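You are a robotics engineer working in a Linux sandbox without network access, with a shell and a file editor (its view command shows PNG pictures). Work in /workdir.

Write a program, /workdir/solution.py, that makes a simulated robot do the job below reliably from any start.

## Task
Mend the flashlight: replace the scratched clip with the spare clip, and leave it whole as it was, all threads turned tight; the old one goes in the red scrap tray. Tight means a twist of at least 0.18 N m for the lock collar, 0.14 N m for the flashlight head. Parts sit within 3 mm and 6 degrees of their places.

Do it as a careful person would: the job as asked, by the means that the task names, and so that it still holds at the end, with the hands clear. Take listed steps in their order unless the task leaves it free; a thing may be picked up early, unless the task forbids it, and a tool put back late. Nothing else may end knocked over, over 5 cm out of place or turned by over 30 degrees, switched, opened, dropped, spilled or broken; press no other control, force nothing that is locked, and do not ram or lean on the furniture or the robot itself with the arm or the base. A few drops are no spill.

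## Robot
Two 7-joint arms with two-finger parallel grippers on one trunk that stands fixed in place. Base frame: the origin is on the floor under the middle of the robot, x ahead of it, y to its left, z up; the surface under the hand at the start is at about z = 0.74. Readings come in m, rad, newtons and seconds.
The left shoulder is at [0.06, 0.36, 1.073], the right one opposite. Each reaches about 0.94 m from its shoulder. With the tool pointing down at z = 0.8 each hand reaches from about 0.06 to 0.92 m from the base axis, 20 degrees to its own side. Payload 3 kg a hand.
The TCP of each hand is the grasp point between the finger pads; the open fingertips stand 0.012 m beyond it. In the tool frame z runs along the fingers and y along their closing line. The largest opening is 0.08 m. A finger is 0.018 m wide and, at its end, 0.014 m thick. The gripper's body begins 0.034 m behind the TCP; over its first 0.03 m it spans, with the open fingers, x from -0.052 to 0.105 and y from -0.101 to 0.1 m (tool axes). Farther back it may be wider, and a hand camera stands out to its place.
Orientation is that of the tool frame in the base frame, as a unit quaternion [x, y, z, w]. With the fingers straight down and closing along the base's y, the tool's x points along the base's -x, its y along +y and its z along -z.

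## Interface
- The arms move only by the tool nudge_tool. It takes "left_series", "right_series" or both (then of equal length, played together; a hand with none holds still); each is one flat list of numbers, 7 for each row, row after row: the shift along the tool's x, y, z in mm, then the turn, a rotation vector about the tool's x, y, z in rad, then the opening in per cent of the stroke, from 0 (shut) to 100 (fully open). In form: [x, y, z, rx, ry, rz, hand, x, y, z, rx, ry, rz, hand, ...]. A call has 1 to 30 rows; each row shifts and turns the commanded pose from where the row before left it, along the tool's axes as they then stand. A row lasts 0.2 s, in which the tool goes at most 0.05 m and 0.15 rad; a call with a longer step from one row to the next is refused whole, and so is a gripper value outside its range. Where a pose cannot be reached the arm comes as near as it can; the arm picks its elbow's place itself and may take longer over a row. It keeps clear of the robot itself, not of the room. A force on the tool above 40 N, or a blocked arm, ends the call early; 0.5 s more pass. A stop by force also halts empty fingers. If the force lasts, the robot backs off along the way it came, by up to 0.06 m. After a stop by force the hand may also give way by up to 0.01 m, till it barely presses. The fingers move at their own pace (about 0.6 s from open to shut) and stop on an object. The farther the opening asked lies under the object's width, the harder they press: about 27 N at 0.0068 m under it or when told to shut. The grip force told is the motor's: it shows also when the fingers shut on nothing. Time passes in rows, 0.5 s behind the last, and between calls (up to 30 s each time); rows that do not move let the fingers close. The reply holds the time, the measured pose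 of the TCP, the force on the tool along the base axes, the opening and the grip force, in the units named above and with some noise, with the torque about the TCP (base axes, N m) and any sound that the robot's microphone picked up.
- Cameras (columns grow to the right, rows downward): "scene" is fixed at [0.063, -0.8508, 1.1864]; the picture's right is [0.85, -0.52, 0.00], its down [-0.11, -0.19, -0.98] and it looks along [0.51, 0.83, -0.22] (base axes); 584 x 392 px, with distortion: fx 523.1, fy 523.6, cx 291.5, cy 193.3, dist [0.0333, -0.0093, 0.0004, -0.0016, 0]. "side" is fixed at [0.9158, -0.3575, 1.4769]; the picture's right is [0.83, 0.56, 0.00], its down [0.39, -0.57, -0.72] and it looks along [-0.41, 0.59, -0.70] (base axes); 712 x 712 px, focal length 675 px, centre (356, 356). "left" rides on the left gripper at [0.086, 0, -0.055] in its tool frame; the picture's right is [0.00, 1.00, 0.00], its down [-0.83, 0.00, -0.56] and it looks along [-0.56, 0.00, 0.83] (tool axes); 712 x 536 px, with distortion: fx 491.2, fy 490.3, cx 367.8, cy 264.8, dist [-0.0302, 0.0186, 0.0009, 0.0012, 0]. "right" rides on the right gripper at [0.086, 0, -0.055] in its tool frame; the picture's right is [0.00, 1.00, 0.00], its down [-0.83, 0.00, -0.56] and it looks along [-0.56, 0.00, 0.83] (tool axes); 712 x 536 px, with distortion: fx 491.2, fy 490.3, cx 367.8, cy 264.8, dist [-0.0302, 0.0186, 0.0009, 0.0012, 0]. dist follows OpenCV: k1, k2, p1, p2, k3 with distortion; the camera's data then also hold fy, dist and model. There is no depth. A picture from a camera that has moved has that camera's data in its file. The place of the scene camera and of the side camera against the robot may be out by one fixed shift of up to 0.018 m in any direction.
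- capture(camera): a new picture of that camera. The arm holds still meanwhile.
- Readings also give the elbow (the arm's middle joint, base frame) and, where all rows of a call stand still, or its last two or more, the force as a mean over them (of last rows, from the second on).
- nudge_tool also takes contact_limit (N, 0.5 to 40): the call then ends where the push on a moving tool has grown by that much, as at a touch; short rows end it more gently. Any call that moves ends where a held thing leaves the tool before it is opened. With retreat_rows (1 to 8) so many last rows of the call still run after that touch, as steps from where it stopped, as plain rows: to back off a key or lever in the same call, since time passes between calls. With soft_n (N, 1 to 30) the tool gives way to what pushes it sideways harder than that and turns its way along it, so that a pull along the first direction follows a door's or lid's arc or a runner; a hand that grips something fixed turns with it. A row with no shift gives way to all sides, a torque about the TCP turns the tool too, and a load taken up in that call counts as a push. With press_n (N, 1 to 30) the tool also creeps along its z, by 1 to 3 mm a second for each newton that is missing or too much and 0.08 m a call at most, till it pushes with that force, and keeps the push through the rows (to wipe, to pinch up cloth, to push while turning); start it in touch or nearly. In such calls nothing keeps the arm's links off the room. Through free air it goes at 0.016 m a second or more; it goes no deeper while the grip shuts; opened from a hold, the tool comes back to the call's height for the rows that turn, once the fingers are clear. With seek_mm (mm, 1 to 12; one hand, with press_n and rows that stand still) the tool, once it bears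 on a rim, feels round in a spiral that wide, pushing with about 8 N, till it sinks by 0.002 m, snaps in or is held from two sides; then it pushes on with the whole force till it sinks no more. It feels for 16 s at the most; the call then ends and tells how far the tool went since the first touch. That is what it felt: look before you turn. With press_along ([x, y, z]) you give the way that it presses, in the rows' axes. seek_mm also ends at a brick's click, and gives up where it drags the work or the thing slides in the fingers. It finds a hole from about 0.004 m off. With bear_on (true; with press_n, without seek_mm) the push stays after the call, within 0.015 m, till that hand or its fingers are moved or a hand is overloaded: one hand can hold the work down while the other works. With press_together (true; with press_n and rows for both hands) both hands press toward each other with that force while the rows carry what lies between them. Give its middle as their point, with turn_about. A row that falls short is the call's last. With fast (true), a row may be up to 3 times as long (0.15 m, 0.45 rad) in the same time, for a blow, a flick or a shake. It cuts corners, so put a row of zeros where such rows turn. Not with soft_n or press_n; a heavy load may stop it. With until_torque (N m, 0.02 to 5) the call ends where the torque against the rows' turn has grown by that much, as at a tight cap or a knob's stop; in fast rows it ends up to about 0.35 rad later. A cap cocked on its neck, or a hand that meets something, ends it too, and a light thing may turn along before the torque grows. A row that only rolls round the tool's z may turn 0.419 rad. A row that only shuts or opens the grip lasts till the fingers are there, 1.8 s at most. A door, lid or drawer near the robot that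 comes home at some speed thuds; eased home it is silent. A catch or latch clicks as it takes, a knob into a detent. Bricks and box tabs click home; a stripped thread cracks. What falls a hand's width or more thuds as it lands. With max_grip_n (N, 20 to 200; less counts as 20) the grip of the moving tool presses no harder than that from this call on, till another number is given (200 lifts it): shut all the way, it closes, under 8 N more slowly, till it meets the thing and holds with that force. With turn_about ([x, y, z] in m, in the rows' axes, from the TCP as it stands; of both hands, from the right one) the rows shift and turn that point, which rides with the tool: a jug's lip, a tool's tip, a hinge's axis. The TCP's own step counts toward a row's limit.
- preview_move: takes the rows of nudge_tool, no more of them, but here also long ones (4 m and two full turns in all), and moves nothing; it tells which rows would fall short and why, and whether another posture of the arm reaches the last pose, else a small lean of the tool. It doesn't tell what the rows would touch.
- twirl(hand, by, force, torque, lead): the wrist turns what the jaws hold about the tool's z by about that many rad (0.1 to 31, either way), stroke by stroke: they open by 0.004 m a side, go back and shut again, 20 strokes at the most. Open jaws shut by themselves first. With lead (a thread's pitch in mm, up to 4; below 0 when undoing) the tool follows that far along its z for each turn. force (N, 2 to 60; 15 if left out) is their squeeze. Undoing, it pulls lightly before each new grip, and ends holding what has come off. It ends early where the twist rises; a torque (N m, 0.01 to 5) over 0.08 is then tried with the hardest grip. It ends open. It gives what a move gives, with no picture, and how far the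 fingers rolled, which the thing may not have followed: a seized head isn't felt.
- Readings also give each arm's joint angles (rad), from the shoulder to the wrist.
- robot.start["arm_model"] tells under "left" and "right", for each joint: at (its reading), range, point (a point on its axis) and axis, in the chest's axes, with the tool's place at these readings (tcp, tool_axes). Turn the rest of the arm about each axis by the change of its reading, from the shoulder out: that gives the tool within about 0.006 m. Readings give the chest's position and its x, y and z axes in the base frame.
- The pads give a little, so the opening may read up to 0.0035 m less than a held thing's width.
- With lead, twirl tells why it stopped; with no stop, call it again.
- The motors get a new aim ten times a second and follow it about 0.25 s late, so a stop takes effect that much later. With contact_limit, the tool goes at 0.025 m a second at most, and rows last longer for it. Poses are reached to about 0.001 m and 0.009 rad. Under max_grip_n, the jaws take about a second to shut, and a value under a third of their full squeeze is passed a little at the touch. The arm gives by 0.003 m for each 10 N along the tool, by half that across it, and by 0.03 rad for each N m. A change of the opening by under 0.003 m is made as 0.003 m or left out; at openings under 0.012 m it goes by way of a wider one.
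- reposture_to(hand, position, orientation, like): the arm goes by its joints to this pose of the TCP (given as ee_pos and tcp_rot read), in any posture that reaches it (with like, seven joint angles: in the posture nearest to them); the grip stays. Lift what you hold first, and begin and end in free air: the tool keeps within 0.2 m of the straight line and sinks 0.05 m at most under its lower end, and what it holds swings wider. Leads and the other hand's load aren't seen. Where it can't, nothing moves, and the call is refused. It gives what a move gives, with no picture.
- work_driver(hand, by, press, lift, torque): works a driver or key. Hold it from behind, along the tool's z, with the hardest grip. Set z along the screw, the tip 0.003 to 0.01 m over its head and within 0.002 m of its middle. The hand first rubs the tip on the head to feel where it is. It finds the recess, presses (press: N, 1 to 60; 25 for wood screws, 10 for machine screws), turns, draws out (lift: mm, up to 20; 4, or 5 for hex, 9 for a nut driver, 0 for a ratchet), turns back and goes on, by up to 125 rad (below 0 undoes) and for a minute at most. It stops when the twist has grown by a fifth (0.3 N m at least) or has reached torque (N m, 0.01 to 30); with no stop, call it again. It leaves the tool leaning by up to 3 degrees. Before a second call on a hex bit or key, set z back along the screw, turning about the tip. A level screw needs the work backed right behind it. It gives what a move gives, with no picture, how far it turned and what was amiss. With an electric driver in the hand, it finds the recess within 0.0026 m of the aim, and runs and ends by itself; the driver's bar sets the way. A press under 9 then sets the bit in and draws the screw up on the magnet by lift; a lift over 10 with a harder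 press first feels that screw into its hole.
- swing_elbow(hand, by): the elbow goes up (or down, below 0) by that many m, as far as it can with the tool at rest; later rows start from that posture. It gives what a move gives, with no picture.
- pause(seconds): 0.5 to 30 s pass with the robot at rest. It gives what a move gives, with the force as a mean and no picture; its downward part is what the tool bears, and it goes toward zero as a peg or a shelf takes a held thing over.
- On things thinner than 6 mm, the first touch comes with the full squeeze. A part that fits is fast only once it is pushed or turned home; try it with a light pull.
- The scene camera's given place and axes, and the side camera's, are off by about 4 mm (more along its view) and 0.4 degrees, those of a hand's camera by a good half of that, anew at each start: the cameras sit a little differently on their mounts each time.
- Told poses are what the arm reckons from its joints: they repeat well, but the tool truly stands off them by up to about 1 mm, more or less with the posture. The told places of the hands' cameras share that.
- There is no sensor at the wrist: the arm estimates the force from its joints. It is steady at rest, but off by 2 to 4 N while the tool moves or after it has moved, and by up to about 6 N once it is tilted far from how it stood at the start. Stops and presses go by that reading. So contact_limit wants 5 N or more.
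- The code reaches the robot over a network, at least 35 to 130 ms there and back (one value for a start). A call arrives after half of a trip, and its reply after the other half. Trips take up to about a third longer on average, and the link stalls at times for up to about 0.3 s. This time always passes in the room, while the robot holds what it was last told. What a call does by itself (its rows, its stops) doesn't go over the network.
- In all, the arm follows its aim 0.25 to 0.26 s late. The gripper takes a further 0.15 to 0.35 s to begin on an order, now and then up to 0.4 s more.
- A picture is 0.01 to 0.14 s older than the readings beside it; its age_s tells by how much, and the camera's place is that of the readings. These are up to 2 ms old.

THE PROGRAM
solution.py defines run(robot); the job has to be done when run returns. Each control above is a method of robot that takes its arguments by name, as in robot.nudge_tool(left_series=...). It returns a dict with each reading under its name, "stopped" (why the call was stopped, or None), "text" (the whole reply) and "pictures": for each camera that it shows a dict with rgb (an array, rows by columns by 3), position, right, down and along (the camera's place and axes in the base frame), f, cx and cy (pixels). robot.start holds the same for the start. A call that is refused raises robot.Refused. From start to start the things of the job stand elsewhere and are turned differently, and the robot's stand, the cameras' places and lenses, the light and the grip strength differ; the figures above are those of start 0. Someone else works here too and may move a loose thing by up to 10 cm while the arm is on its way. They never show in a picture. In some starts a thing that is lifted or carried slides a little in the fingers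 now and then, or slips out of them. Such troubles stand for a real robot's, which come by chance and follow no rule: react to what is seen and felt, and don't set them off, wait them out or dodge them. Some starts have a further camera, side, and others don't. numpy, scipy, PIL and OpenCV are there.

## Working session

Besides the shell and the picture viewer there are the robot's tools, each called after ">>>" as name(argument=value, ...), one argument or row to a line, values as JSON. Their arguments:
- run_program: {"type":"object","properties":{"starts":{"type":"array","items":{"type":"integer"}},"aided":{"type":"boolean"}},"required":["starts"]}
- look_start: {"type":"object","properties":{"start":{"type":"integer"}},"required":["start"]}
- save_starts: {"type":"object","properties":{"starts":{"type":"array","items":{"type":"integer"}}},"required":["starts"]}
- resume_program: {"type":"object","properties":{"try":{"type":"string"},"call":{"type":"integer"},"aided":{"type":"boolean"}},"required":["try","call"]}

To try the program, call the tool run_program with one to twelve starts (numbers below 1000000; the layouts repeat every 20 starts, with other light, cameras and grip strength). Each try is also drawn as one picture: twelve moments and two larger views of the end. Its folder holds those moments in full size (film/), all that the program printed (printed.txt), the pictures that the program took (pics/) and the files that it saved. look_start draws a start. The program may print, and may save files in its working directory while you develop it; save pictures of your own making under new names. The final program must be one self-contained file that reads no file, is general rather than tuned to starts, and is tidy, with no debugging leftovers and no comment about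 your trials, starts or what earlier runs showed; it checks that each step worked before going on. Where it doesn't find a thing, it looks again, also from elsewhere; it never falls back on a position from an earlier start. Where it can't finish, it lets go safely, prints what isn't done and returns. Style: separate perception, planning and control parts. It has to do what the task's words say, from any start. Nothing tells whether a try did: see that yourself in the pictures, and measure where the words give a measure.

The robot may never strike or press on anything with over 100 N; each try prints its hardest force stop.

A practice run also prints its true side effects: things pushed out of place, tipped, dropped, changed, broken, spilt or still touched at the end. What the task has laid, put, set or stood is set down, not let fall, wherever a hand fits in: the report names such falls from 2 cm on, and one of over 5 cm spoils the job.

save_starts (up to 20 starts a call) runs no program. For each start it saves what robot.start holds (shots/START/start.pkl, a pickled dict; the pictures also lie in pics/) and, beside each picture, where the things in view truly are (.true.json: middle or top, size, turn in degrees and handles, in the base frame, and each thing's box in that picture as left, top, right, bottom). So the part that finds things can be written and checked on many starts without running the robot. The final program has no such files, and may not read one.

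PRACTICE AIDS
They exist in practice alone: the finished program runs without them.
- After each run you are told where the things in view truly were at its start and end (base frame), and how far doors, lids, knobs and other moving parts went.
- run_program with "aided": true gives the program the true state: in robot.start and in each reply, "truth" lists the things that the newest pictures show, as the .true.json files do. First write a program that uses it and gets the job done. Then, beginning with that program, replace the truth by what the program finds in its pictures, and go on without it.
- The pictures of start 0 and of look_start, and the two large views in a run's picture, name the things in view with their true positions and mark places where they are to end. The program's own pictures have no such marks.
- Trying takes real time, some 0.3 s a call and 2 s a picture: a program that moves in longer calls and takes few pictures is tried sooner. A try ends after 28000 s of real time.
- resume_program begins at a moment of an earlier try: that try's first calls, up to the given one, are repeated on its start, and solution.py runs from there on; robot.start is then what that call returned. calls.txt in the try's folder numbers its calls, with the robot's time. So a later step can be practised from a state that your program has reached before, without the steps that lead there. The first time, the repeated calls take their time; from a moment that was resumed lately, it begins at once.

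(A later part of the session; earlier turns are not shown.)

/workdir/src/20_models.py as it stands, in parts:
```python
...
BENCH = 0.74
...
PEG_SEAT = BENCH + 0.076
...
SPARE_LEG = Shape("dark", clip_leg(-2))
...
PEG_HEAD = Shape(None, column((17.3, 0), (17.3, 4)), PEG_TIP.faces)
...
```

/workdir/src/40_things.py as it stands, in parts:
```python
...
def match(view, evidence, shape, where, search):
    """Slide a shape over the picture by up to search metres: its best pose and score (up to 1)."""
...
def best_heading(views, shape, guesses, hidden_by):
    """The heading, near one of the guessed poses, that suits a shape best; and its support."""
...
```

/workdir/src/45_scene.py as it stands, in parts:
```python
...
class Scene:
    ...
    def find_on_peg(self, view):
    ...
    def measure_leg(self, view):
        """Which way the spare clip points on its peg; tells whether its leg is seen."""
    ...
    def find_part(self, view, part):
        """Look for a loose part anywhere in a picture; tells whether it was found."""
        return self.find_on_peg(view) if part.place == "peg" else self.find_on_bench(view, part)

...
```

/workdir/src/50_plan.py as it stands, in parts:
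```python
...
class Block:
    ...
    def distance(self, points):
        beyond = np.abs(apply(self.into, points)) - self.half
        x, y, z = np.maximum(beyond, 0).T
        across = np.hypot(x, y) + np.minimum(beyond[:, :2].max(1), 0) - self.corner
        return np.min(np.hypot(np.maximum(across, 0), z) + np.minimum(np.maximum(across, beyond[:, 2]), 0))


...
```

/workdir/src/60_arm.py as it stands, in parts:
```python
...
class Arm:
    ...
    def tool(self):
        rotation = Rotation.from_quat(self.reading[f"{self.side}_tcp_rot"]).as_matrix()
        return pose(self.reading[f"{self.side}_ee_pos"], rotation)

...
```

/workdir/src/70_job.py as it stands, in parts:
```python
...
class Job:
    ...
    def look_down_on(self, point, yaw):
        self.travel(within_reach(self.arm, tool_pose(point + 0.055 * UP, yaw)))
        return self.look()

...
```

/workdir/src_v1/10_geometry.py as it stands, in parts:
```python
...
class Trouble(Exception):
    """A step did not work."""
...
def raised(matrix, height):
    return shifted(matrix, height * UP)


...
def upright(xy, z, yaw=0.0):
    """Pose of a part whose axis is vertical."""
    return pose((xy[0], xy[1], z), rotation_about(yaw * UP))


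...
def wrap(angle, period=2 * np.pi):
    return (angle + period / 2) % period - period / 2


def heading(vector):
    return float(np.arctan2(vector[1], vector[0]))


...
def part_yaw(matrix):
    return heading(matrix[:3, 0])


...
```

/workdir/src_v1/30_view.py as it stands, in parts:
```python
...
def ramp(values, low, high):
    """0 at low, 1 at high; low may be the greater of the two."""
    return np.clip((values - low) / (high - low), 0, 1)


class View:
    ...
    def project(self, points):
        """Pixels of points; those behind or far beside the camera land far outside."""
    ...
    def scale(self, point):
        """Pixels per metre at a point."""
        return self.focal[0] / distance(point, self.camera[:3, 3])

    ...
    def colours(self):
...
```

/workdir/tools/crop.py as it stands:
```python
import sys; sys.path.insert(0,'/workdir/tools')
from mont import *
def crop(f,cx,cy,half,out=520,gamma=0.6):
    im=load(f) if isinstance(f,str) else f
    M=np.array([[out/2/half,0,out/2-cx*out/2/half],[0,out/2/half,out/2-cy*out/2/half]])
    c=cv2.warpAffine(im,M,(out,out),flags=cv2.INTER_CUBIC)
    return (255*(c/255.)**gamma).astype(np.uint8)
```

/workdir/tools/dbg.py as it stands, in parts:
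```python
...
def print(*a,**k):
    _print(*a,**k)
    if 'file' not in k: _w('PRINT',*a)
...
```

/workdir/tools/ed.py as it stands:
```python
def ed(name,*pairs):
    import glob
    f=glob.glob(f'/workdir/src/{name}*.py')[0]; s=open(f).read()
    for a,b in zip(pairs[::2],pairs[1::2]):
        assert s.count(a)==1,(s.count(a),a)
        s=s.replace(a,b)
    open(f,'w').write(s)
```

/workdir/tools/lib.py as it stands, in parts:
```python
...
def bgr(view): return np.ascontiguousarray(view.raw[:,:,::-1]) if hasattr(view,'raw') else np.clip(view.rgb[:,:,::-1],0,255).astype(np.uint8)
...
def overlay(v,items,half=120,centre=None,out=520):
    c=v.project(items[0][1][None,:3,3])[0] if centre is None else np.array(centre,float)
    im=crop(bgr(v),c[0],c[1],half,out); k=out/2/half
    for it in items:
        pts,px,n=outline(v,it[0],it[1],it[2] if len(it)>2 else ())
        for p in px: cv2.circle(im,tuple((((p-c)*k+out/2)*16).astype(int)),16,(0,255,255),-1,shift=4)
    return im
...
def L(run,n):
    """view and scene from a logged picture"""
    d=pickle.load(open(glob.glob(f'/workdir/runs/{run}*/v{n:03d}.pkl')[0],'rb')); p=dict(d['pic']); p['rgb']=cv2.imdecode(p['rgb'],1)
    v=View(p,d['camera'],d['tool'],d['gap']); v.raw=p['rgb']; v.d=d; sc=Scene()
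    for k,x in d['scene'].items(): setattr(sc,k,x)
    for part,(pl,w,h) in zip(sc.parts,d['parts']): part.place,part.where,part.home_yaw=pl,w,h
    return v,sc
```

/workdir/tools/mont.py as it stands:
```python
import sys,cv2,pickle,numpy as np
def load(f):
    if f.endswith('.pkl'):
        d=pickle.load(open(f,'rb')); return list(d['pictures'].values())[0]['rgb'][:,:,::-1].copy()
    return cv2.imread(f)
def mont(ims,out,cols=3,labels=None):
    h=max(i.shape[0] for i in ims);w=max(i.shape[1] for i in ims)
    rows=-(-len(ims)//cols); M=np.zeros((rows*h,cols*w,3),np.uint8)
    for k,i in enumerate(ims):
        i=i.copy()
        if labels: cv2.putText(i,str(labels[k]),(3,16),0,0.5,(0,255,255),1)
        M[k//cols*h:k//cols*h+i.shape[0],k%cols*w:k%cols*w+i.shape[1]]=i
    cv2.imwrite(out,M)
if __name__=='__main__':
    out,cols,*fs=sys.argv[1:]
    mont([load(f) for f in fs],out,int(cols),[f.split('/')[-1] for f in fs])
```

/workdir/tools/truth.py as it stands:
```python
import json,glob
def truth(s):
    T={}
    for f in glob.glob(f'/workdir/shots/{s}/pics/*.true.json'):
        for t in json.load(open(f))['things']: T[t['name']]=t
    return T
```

```bash
cd /workdir; cat tools/lib.py tools/t8.py tools/t7.py tools/dbg.py tools/ed.py tools/build.sh; ls runs; nproc
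```

```text
import glob,pickle,sys
sys.path.insert(0,'/workdir/tools')
exec(''.join(open(f).read() for f in sorted(glob.glob('/workdir/src/[1-9]*.py'))))
from mont import mont
from truth import truth
def draw(img,view,shape,where,hidden=(),col=(0,255,255),zoom=1):
    pts,px,n=outline(view,shape,where,hidden)
    for p in px: cv2.circle(img,tuple((((p+0.5)*zoom-0.5)*16).astype(int)),12,col,-1,shift=4)
def bgr(view): return np.ascontiguousarray(view.raw[:,:,::-1]) if hasattr(view,'raw') else np.clip(view.rgb[:,:,::-1],0,255).astype(np.uint8)
from crop import crop
MOUNT=pose((0.086,0,-0.055),Rotation.from_matrix(np.column_stack([(0,1,0),(-0.8269,0,-0.5623),(-0.5623,0,0.8269)])).as_matrix())
I4=np.eye(4)
def V(f,side='left',fix=I4):
    d=pickle.load(open(f if f.endswith('pkl') else f'/workdir/runs/{f}.pkl','rb')); p=d['pictures'][side]
    tool=pose(d[side+'_ee_pos'],told_camera(p)[:3,:3]@MOUNT[:3,:3].T)
    v=View(p,tool@MOUNT@fix,tool,d[side+'_finger_gap']); v.raw=p['rgb']; v.d=d; return v
def overlay(v,items,half=120,centre=None,out=520):
    c=v.project(items[0][1][None,:3,3])[0] if centre is None else np.array(centre,float)
    im=crop(bgr(v),c[0],c[1],half,out); k=out/2/half
    for it in items:
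        pts,px,n=outline(v,it[0],it[1],it[2] if len(it)>2 else ())
        for p in px: cv2.circle(im,tuple((((p-c)*k+out/2)*16).astype(int)),16,(0,255,255),-1,shift=4)
    return im
def D(s,run='012'): return pickle.load(open(f'/workdir/runs/{run}_start{s}/data.pkl','rb'))
def W(d,fix=I4):
    side=d['side']; p=d['pictures'][side]
    tool=pose(d[side+'_ee_pos'],told_camera(p)[:3,:3]@MOUNT[:3,:3].T)
    v=View(p,tool@MOUNT@fix,tool,d[side+'_finger_gap']); v.raw=p['rgb']; v.d=d; return v
def L(run,n):
    """view and scene from a logged picture"""
    d=pickle.load(open(glob.glob(f'/workdir/runs/{run}*/v{n:03d}.pkl')[0],'rb')); p=dict(d['pic']); p['rgb']=cv2.imdecode(p['rgb'],1)
    v=View(p,d['camera'],d['tool'],d['gap']); v.raw=p['rgb']; v.d=d; sc=Scene()
    for k,x in d['scene'].items(): setattr(sc,k,x)
    for part,(pl,w,h) in zip(sc.parts,d['parts']): part.place,part.where,part.home_yaw=pl,w,h
    return v,sc
from lib import *
import re
for run in sorted(glob.glob('../runs/020_start*')+glob.glob('../runs/019_start1')):
    name=run.split('/')[-1]; out=[]
    for l in open(run+'/log.txt'):
        if ' look v' not in l: continue
        n=int(l.split()[1][1:]); 
        if not('survey' in l or 'inspect<take' in l): continue
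        v,sc=L(name,n)
        if sc.spare.place!='peg' or 'spare clip' not in v.d['truth'] or sc.axis is None: continue
        t=v.d['truth']['spare clip']; 
        if 'inspect' in l and distance(v.tool[:2,3],t['centre'][:2])>.04: continue
        ok=sc.find_on_peg(v); leg=ok and sc.measure_leg(v)
        out.append('%s%s'%('C' if 'inspect' in l else '', 'miss' if not ok else '%.1f/%s'%(distance(apply(upright(sc.peg[:,3],0,np.radians(t['yaw']+90)),(-.001,0,0))[:2],t['centre'][:2])*1000,'%.0f'%(np.degrees(part_yaw(sc.peg))-90-t['yaw']) if leg else '-')))
    print(name,*out[:14])
from lib import *
import time
fixes=pickle.load(open('/workdir/view/fixes.pkl','rb'))
class FakeArm:
    def __init__(s,side): s.side=side; s.handedness=1 if side=='left' else -1; s.shoulder=np.array([.06,.36*s.handedness,1.073]); s.tool=tool_pose((.57,.04,1.12))
ims=[]
for s in range(10):
    d=D(s); print(s,list(d) if s==0 else '')
    v=W(d['over'],fixes[s]); sc=Scene(); t0=time.process_time()
    sc.fixture=find_fixture(v); sc.set_axis(sc.fixture[:,3]); seen=sc.update(v)
    print(' seen',[getattr(p,'name','tray') for p in seen],'card',None if sc.card is None else ((sc.card[:2,3]-sc.axis).round(3),round(np.degrees(part_yaw(sc.card)))),'%.1fs'%(time.process_time()-t0))
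    views=[W(d['cal%d'%i],fixes[s]) for i in range(4)]
    ch,fx,cp,sup=calibrate(views,sc.fixture,*sc.crown()); sc.set_axis(cp[:,3])
    for w in views: w.camera=w.camera@ch
    t0=time.process_time(); ok=sc.measure_headings(views); print(' head',ok,np.degrees([sc.lanyard.home_yaw,sc.old.home_yaw]).round(1),'%.1fs'%(time.process_time()-t0))
    arms=[FakeArm('left'),FakeArm('right')]; arms.sort(key=lambda a:distance(a.shoulder,sc.fixture[:3,3]))
    im=bgr(v).copy()
    for part,goal in ((sc.top,'bench'),(sc.lanyard,'bench'),(sc.grip,'bench'),(sc.old,'tray'),(sc.spare,'flashlight'),(sc.grip,'flashlight'),(sc.lanyard,'flashlight'),(sc.top,'flashlight')):
        t0=time.process_time()
        try:
            arm,g=plan_pick(arms,sc,part,goal); part.place='hand'
            opts=parking_places(sc,part) if goal=='bench' else places(sc,part,goal)
            w,c=best_place(arm,sc,part,g,goal,opts)
            print('  ',part.name,goal,arm.side,'yaw %.0f lean %.0f'%(np.degrees(wrap(tool_yaw(g))),np.degrees(np.arccos(-g[2,2]))),None if w is None else (w[:2,3]-sc.axis).round(3),'cost %.2f'%c,'%.1fs'%(time.process_time()-t0))
            part.where=w; part.place=goal
            if goal!='flashlight': draw(im,v,part.body,w)
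        except Trouble as e: print('  ',e); part.place=goal; part.where=part.seated(sc.axis)
    if sc.card is not None:
        a,b=v.project(apply(sc.card,[(0,-.2,0),(0,.2,0)])).astype(int); cv2.line(im,tuple(a),tuple(b),(255,0,255),2)
    ims.append(cv2.resize(im,None,fx=.5,fy=.5,interpolation=cv2.INTER_AREA))
cv2.imwrite('/workdir/view/t7.png',np.vstack([np.hstack(ims[:5]),np.hstack(ims[5:])]))
# ---- development logging ----
import pickle as _pickle, traceback as _tb, sys as _sys
_log=open('log.txt','w'); _n=[0]; _T={}; _job=[None]; _calls=[0]
def _w(*a): print(*a,file=_log,flush=True)
def _p(m): return '[%s] y%.1f t%.1f'%(' '.join('%.1f'%v for v in m[:3,3]*1000),np.degrees(part_yaw(m)),np.degrees(tilt(m)))
def _t(m): return '[%s] y%.1f l%.1f'%(' '.join('%.1f'%v for v in m[:3,3]*1000),np.degrees(wrap(tool_yaw(m))),np.degrees(np.arccos(np.clip(-m[2,2],-1,1))))
def _who(): return '<'.join(f.name for f in _tb.extract_stack()[::-1] if f.name[0] not in '_<' and f.name not in('nudge_tool','go','play','follow','run','move','main','look'))[:50]
class _Robot:
    def __init__(s,r): s._r=r; s.start=r.start; s.Refused=r.Refused
    def nudge_tool(s,**k):
        r=s._r.nudge_tool(**k); _calls[0]+=1; side='left' if 'left_series' in k else 'right'
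        m=pose(r[side+'_ee_pos'],Rotation.from_quat(r[side+'_tcp_rot']).as_matrix())
        extra=[l for l in r['text'].split('\n') if not l.startswith(('left','right','clock','chest','truth','stopped'))]
        _w('#%d t%.0f'%(_calls[0],r['clock']),side[0],_who(),_t(m),'gap%.1f'%(r[side+'_finger_gap']*1000),'G%.0f'%r[side+'_finger_force'],'Fz',r[side+'_ft_force'][2],'Tz',r[side+'_ft_torque'][2],'STOP '+r['stopped'].split(': ',1)[-1][:60] if r['stopped'] else '',extra or '')
        return r
    def capture(s,**k):
        r=s._r.capture(**k); _calls[0]+=1; _T.clear(); _T.update({t['name']:t for t in r.get('truth',[])}); s._pic=r['pictures'][k['camera']]; return r
def _wrap(cls,name,show):
    f=getattr(cls,name) if not isinstance(cls,dict) else cls[name]
    def _g(*a,**k):
        r=f(*a,**k); _w('     ',name,show(r,*a)); return r
    setattr(cls,name,_g) if not isinstance(cls,dict) else cls.__setitem__(name,_g)
def _seen(view,arm):
    _n[0]+=1; j=_job[0]
    st={k:v for k,v in vars(j.scene).items() if isinstance(v,np.ndarray)}
    pic=dict(arm.robot._pic); pic['rgb']=cv2.imencode('.png',pic['rgb'])[1]
    _pickle.dump(dict(pic=pic,camera=view.camera,tool=view.tool,gap=view.gap,scene=st,parts=[(p.place,p.where,p.home_yaw) for p in j.scene.parts],grasp=j.grasp,truth=dict(_T)),open('v%03d.pkl'%_n[0],'wb'))
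    return 'v%03d #%d %s '%(_n[0],_calls[0],_who())+'; '.join('%s %s y%s t%s'%(n,t['centre'],t['yaw'],t.get('tilt')) for n,t in _T.items() if j.held and 'centre' in t and (n==j.held.name or j.held.name=='top' and 'head' in n))
_wrap(Arm,'look',_seen)
_wrap(Scene,'measure_grasp',lambda r,s,v,p,g:'%s sup %.2f change mm %s deg %s -> %s'%(p.name,r[1],((inverse(r[0])-inverse(g))[:3,3]*1000).round(1),np.degrees(rotation_vector(inverse(r[0])@g)).round(1),_p(v.tool@inverse(r[0]))))
_wrap(Scene,'measure_axis',lambda r,s,v:(r,(s.axis*1000).round(1)))
_wrap(Scene,'measure_seated',lambda r,s,v,p:(p.name,r is not None and _p(r)))
_wrap(Scene,'measure_headings',lambda r,s,v:(r,np.degrees([s.lanyard.home_yaw,s.old.home_yaw]).round(1)))
_wrap(Scene,'find_part',lambda r,s,v,p:(p.name,r and _p(p.where)))
_wrap(Scene,'find_tray',lambda r,s,v:r and _p(s.tray))
_wrap(globals(),'calibrate',lambda r,*a:((r[0][:3,3]*1000).round(1),(rotation_vector(r[0])*1000).round(1),round(r[3],2)))
_wrap(globals(),'plan_pick',lambda r,a,s,p,g:(p.name,r[0].side,_t(r[1])))
_wrap(Job,'comes_off',lambda r,*a:r)
_wrap(Scene,'measure_leg',lambda r,s,v:(r,_p(s.spare.where)))
_wrap(Job,'try_twist',lambda r,*a:round(r,2))
_print=print
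def print(*a,**k):
    _print(*a,**k)
    if 'file' not in k: _w('PRINT',*a)
_init=Job.__init__
def _i(s,r): _job[0]=s; _init(s,r)
Job.__init__=_i
_run=run
def run(robot): _run(_Robot(robot))
def ed(name,*pairs):
    import glob
    f=glob.glob(f'/workdir/src/{name}*.py')[0]; s=open(f).read()
    for a,b in zip(pairs[::2],pairs[1::2]):
        assert s.count(a)==1,(s.count(a),a)
        s=s.replace(a,b)
    open(f,'w').write(s)
#!/bin/bash
# build.sh [extra files...] : concatenates src into solution.py
cd /workdir; python3 - "$@" <<'P'
import glob,sys
open('solution.py','w').write('\n\n\n'.join(open(f).read().strip('\n') for f in sorted(glob.glob('src/[1-9]*.py'))+sys.argv[1:])+'\n')
P
python3 -m py_compile solution.py && wc -l solution.py
002_start3
003_start0
004_start0
005_start0
005_start1
005_start2
005_start20
005_start4
005_start40
005_start5
005_start6
006_start0
007_start0
008_start0
009_start0
010_start0
011_start0
012_start0
012_start1
012_start2
012_start3
012_start4
012_start5
012_start6
012_start7
012_start8
012_start9
013_start0
014_start0
015_start0
016_start0
016_start1
017_start0
018_start0
019_start0
019_start1
020_start0
020_start2
020_start3
020_start4
020_start5
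020_start6
2
```

```bash
cd /workdir/tools; python3 - <<'E'
from ed import ed
ed('40','''    for area, centre in zip(stats[1:, cv2.CC_STAT_AREA], centres[1:]):
        if area < 40:''','''    for (_, _, width, height, area), centre in zip(stats[1:], centres[1:]):
        if area < 40:''',
'''        where, score = max((match(view, evidence, shape, guess, size / 3) for guess in guesses),
''','''        search = max(size / 3, (max(width, height) / view.scale(guesses[0][:3, 3]) - size) * 0.8)
        where, score = max((match(view, evidence, shape, guess, min(search, 0.05)) for guess in guesses),
''')
E
time python3 t8.py
```

```text
019_start1 1.6/- 1.6/- 1.2/- 1.6/- 1.6/- C0.2/0
020_start0 0.5/-0 0.7/-1 0.5/0 0.6/-0 0.5/0 C0.4/- C0.7/- C0.3/- 0.7/-0 C0.2/- C0.6/- C0.2/-2
020_start2 1.2/-0 1.2/-0 1.2/-0 1.2/-1 1.1/-1 C1.3/- 1.3/0 C1.6/- 1.0/-0 C1.2/- C1.5/- 1.0/-0 C1.2/- C1.3/-
020_start3 0.8/1 0.7/-23 0.7/- 0.8/-23 0.7/1 C0.1/-1 C0.3/-1
020_start4 1.3/-9 1.3/- 1.1/- 1.1/- 1.3/- C0.3/0
020_start5 1.5/-9 1.4/-8 1.2/-7 1.6/-9 1.6/-8 C1.6/-0
020_start6 1.2/- 1.5/- 1.3/- 1.2/- 1.0/- 1.0/- 0.8/- 0.8/- 0.9/- 0.9/-
real	0m17.595s
user	0m16.679s
sys	0m0.606s
```

```bash
cd /workdir/tools; cat > t9.py <<'E'
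from lib import *
ims=[]
for name in ['020_start0','020_start2','020_start3','020_start4','020_start5','020_start6','019_start1']:
    k=0
    for l in open(glob.glob(f'../runs/{name}')[0]+'/log.txt'):
        if ' look v' not in l: continue
        n=int(l.split()[1][1:]); 
        if not('survey' in l or 'inspect<take' in l): continue
        v,sc=L(name,n)
        if sc.spare.place!='peg' or 'spare clip' not in v.d['truth'] or sc.axis is None: continue
        t=v.d['truth']['spare clip']; 
        close='inspect' in l
        if close and distance(v.tool[:2,3],t['centre'][:2])>.04: continue
        if not sc.find_on_peg(v): continue
        k+=1
        if not close and k>1: continue
        if close and k>8: continue
        w=upright(sc.peg[:,3],PEG_SEAT,np.radians(t['yaw']+90))
        c=v.project(raised(w,-0.03)[None,:3,3])[0]; half=int(v.scale(w[:3,3])*0.045)
        im=overlay(v,[(SPARE_LEG,w,[(PEG_HEAD,w)])],half,c,260)
        raw=crop(bgr(v),c[0],c[1],half,260); raw=(255*(raw/255.)**0.6).astype(np.uint8)
        cv2.putText(raw,f'{name[-1]} v{n}',(2,14),0,.5,(0,0,255))
        ims.append(raw)
while len(ims)%6: ims.append(ims[0]*0)
cv2.imwrite('../view/a.png',np.vstack([np.hstack(ims[i:i+6]) for i in range(0,len(ims),6)]))
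E
python3 t9.py
```

```text
(no output)
```

View /workdir/view/a.png

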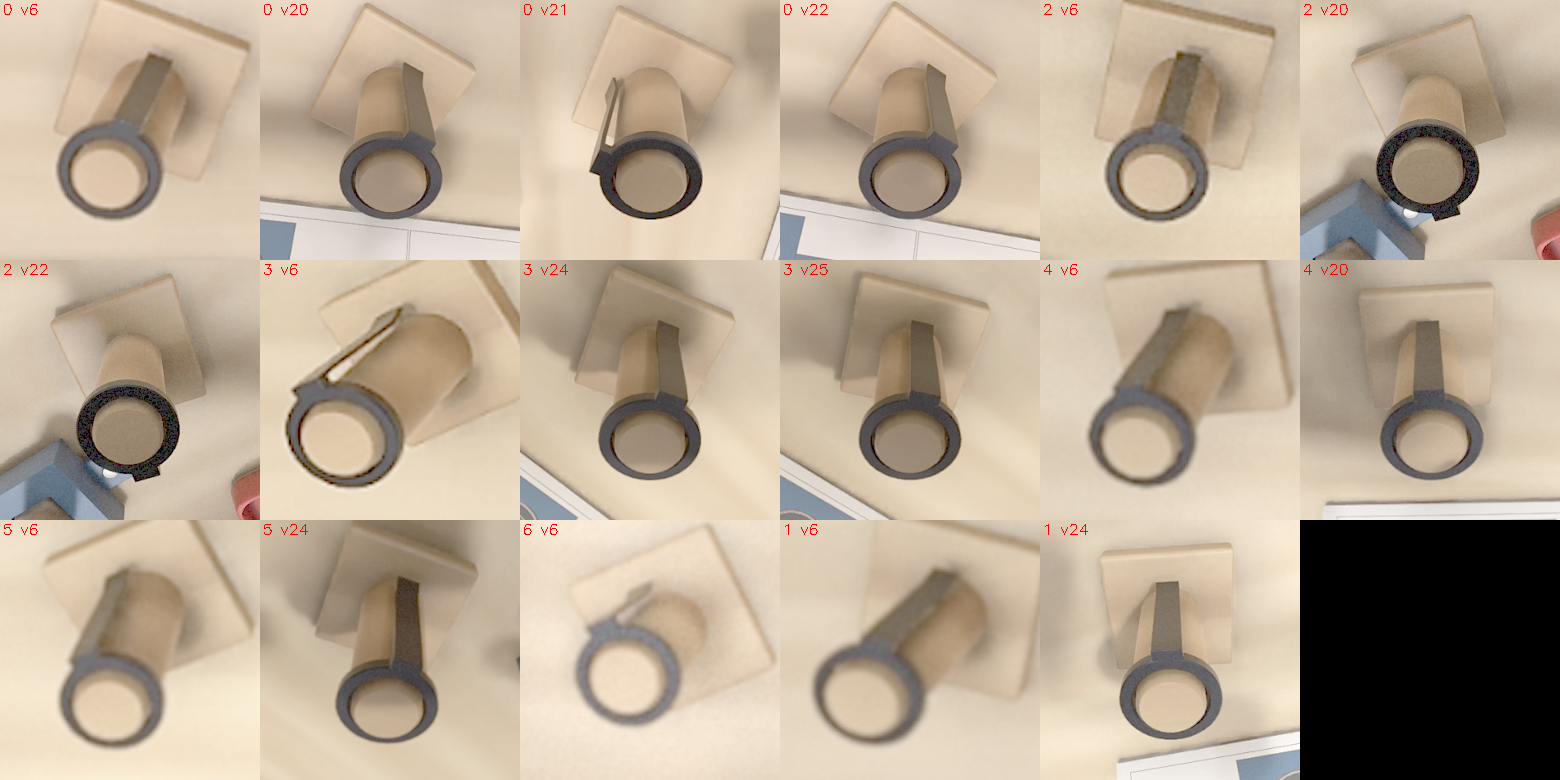

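```bash
cd /workdir/tools; cat > t9.py <<'E'
from lib import *
for name in ['020_start0','020_start2','020_start3','020_start4','020_start5','020_start6','019_start1']:
    k=0
    for l in open(glob.glob(f'../runs/{name}')[0]+'/log.txt'):
        if ' look v' not in l: continue
        n=int(l.split()[1][1:]); 
        if not('survey' in l or 'inspect<take' in l): continue
        v,sc=L(name,n)
        if sc.spare.place!='peg' or 'spare clip' not in v.d['truth'] or sc.axis is None: continue
        t=v.d['truth']['spare clip']; 
        close='inspect' in l
        if close and distance(v.tool[:2,3],t['centre'][:2])>.04: continue
        if not sc.find_on_peg(v): continue
        k+=1
        if not close and k>2: continue
        if close and k>8: continue
        xy=sc.peg[:2,3]; facing=heading(xy-v.camera[:2,3]); ty=np.radians(t['yaw']+90)
        a,b,light=v.tones
        v.colours['x1']=ramp(np.log(light+.02)+1.5*np.clip(a+b,-.55,.2),-.5,-1.6).astype(np.float32)
        v.colours['x2']=ramp(np.log(light+.02)+2.5*np.clip(a+b,-.55,.2),-.3,-1.6).astype(np.float32)
        out=[]
        for col in ('dark','black','x1','x2'):
            SPARE_LEG.colour=col
            guesses = [upright(xy, PEG_SEAT, facing + turn) for turn in np.radians(range(-70, 71, 20))]
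            yaw, support = best_heading([v], SPARE_LEG, guesses, [(PEG_HEAD, guesses[0])])
            out.append('%s %4.0f %.2f'%(col,np.degrees(wrap(yaw-ty)),support))
        print(name[-1],n,'C' if close else ' ','off %4.0f |'%np.degrees(wrap(ty-facing)),' | '.join(out))
E
python3 t9.py
```

```text
0 6   off    6 | dark   -0 1.00 | black   -0 1.00 | x1   -0 1.00 | x2   -0 1.00Traceback (most recent call last):
  File "/workdir/tools/t9.py", line 13, in <module>
    if not sc.find_on_peg(v): continue
           ~~~~~~~~~~~~~~^^^
  File "<string>", line 708, in find_on_peg
  File "<string>", line 717, in measure_leg
  File "<string>", line 574, in best_heading
  File "<string>", line 405, in adjust
  File "<string>", line 380, in find_edges
KeyError: 'x2'
```

```bash
cd /workdir/tools; sed -i "s/        print(name\[-1\]/        SPARE_LEG.colour='dark'\n        print(name[-1]/" t9.py; python3 t9.py
```

```text
0 6   off    6 | dark   -0 1.00 | black   -0 1.00 | x1   -0 1.00 | x2   -0 1.00
0 10   off    6 | dark   -1 1.00 | black   -0 1.00 | x1   -0 1.00 | x2   -0 1.00
0 20 C off  -30 | dark   -2 0.50 | black   -3 0.59 | x1   -2 0.59 | x2   -2 0.61
0 21 C off   65 | dark -122 0.30 | black    6 0.22 | x1 -122 0.33 | x2 -122 0.33
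0 22 C off  -34 | dark   -2 0.40 | black    2 0.45 | x1   -2 0.53 | x2   -1 0.48
2 6   off    3 | dark   -0 1.00 | black   -0 1.00 | x1    0 1.00 | x2   -0 1.00
2 10   off    3 | dark   -0 1.00 | black   -0 1.00 | x1   -0 1.00 | x2   -0 1.00
2 20 C off -156 | dark  101 0.33 | black  102 0.33 | x1  101 0.33 | x2  101 0.33
2 22 C off -156 | dark  102 0.35 | black  102 0.35 | x1  101 0.35 | x2  102 0.35
3 6   off   72 | dark    1 0.74 | black  -24 0.40 | x1    2 0.73 | x2    1 0.69
3 10   off   72 | dark  -23 0.67 | black  -23 0.47 | x1  -24 0.56 | x2  -24 0.58
3 24 C off  -21 | dark   -1 0.73 | black   -1 0.67 | x1   -1 0.62 | x2   -2 0.76
3 25 C off  -14 | dark   -1 0.91 | black   -1 0.84 | x1   -1 0.85 | x2   -1 0.92
4 6   off   38 | dark   -9 0.67 | black    0 0.57 | x1   -9 0.68 | x2  -10 0.65
4 10   off   38 | dark    1 0.62 | black   -9 0.66 | x1   -8 0.69 | x2   -8 0.71
4 20 C off    1 | dark    0 0.99 | black    0 0.99 | x1    0 0.99 | x2    0 0.99
5 6   off   46 | dark   -9 0.79 | black  -12 0.61 | x1   -9 0.83 | x2   -9 0.81
5 10   off   45 | dark   -8 0.82 | black  -11 0.76 | x1   -9 0.84 | x2   -9 0.84
5 24 C off  -17 | dark   -0 0.73 | black   -1 0.73 | x1   -0 0.72 | x2   -0 0.73
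6 6   off   66 | dark  -19 0.24 | black    5 0.06 | x1    6 0.14 | x2  -19 0.16
6 10   off   67 | dark  -20 0.20 | black    5 0.08 | x1  -20 0.16 | x2  -20 0.16
1 6   off   28 | dark   -0 0.63 | black   -8 0.73 | x1   -7 0.76 | x2   -7 0.73
1 10   off   27 | dark   -1 0.63 | black   -8 0.81 | x1   -7 0.82 | x2   -7 0.81
1 24 C off    3 | dark    0 0.99 | black    0 0.99 | x1    0 0.99 | x2    0 0.99
```

```bash
cd /workdir/tools; python3 - <<'E'
from ed import ed
ed('45','''        """Which way the spare clip points on its peg; tells whether its leg is seen."""
''','''        """Which way the spare clip points on its peg; tells whether that is now known exactly.

        The leg is shiny: it stands out well only when seen from the front.
        """
''','''        if support > 0.65:
            self.peg, self.spare.where = upright(xy, BENCH, yaw), upright(xy, PEG_SEAT, yaw)
        return support > 0.65
''','''        if support > 0.38:
            self.peg, self.spare.where = upright(xy, BENCH, yaw), upright(xy, PEG_SEAT, yaw)
        return support > 0.6 and abs(wrap(yaw - facing)) < 0.6
''')
ed('70','''            for turn in (0, 2, -2):
                view = self.look_down_on(np.array([*part.where[:2, 3], summit]), yaw + turn)
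                if not scene.find_part(view, part):
                    raise Trouble(f"the {part.name} is no longer where it was")
                if part.place != "peg" or scene.measure_leg(view):
                    return
''','''            for turn in (0, 0, 0.9, 0, -1.8, 0):
                view = self.look_down_on(np.array([*part.where[:2, 3], summit]), yaw + turn)
                if not scene.find_part(view, part):
                    raise Trouble(f"the {part.name} is no longer where it was")
                if part.place != "peg" or scene.measure_leg(view):
                    return
                yaw = part_yaw(part.where)
''')
E
cd ..; tools/build.sh tools/dbg.py
```

```text
1522 solution.py
```

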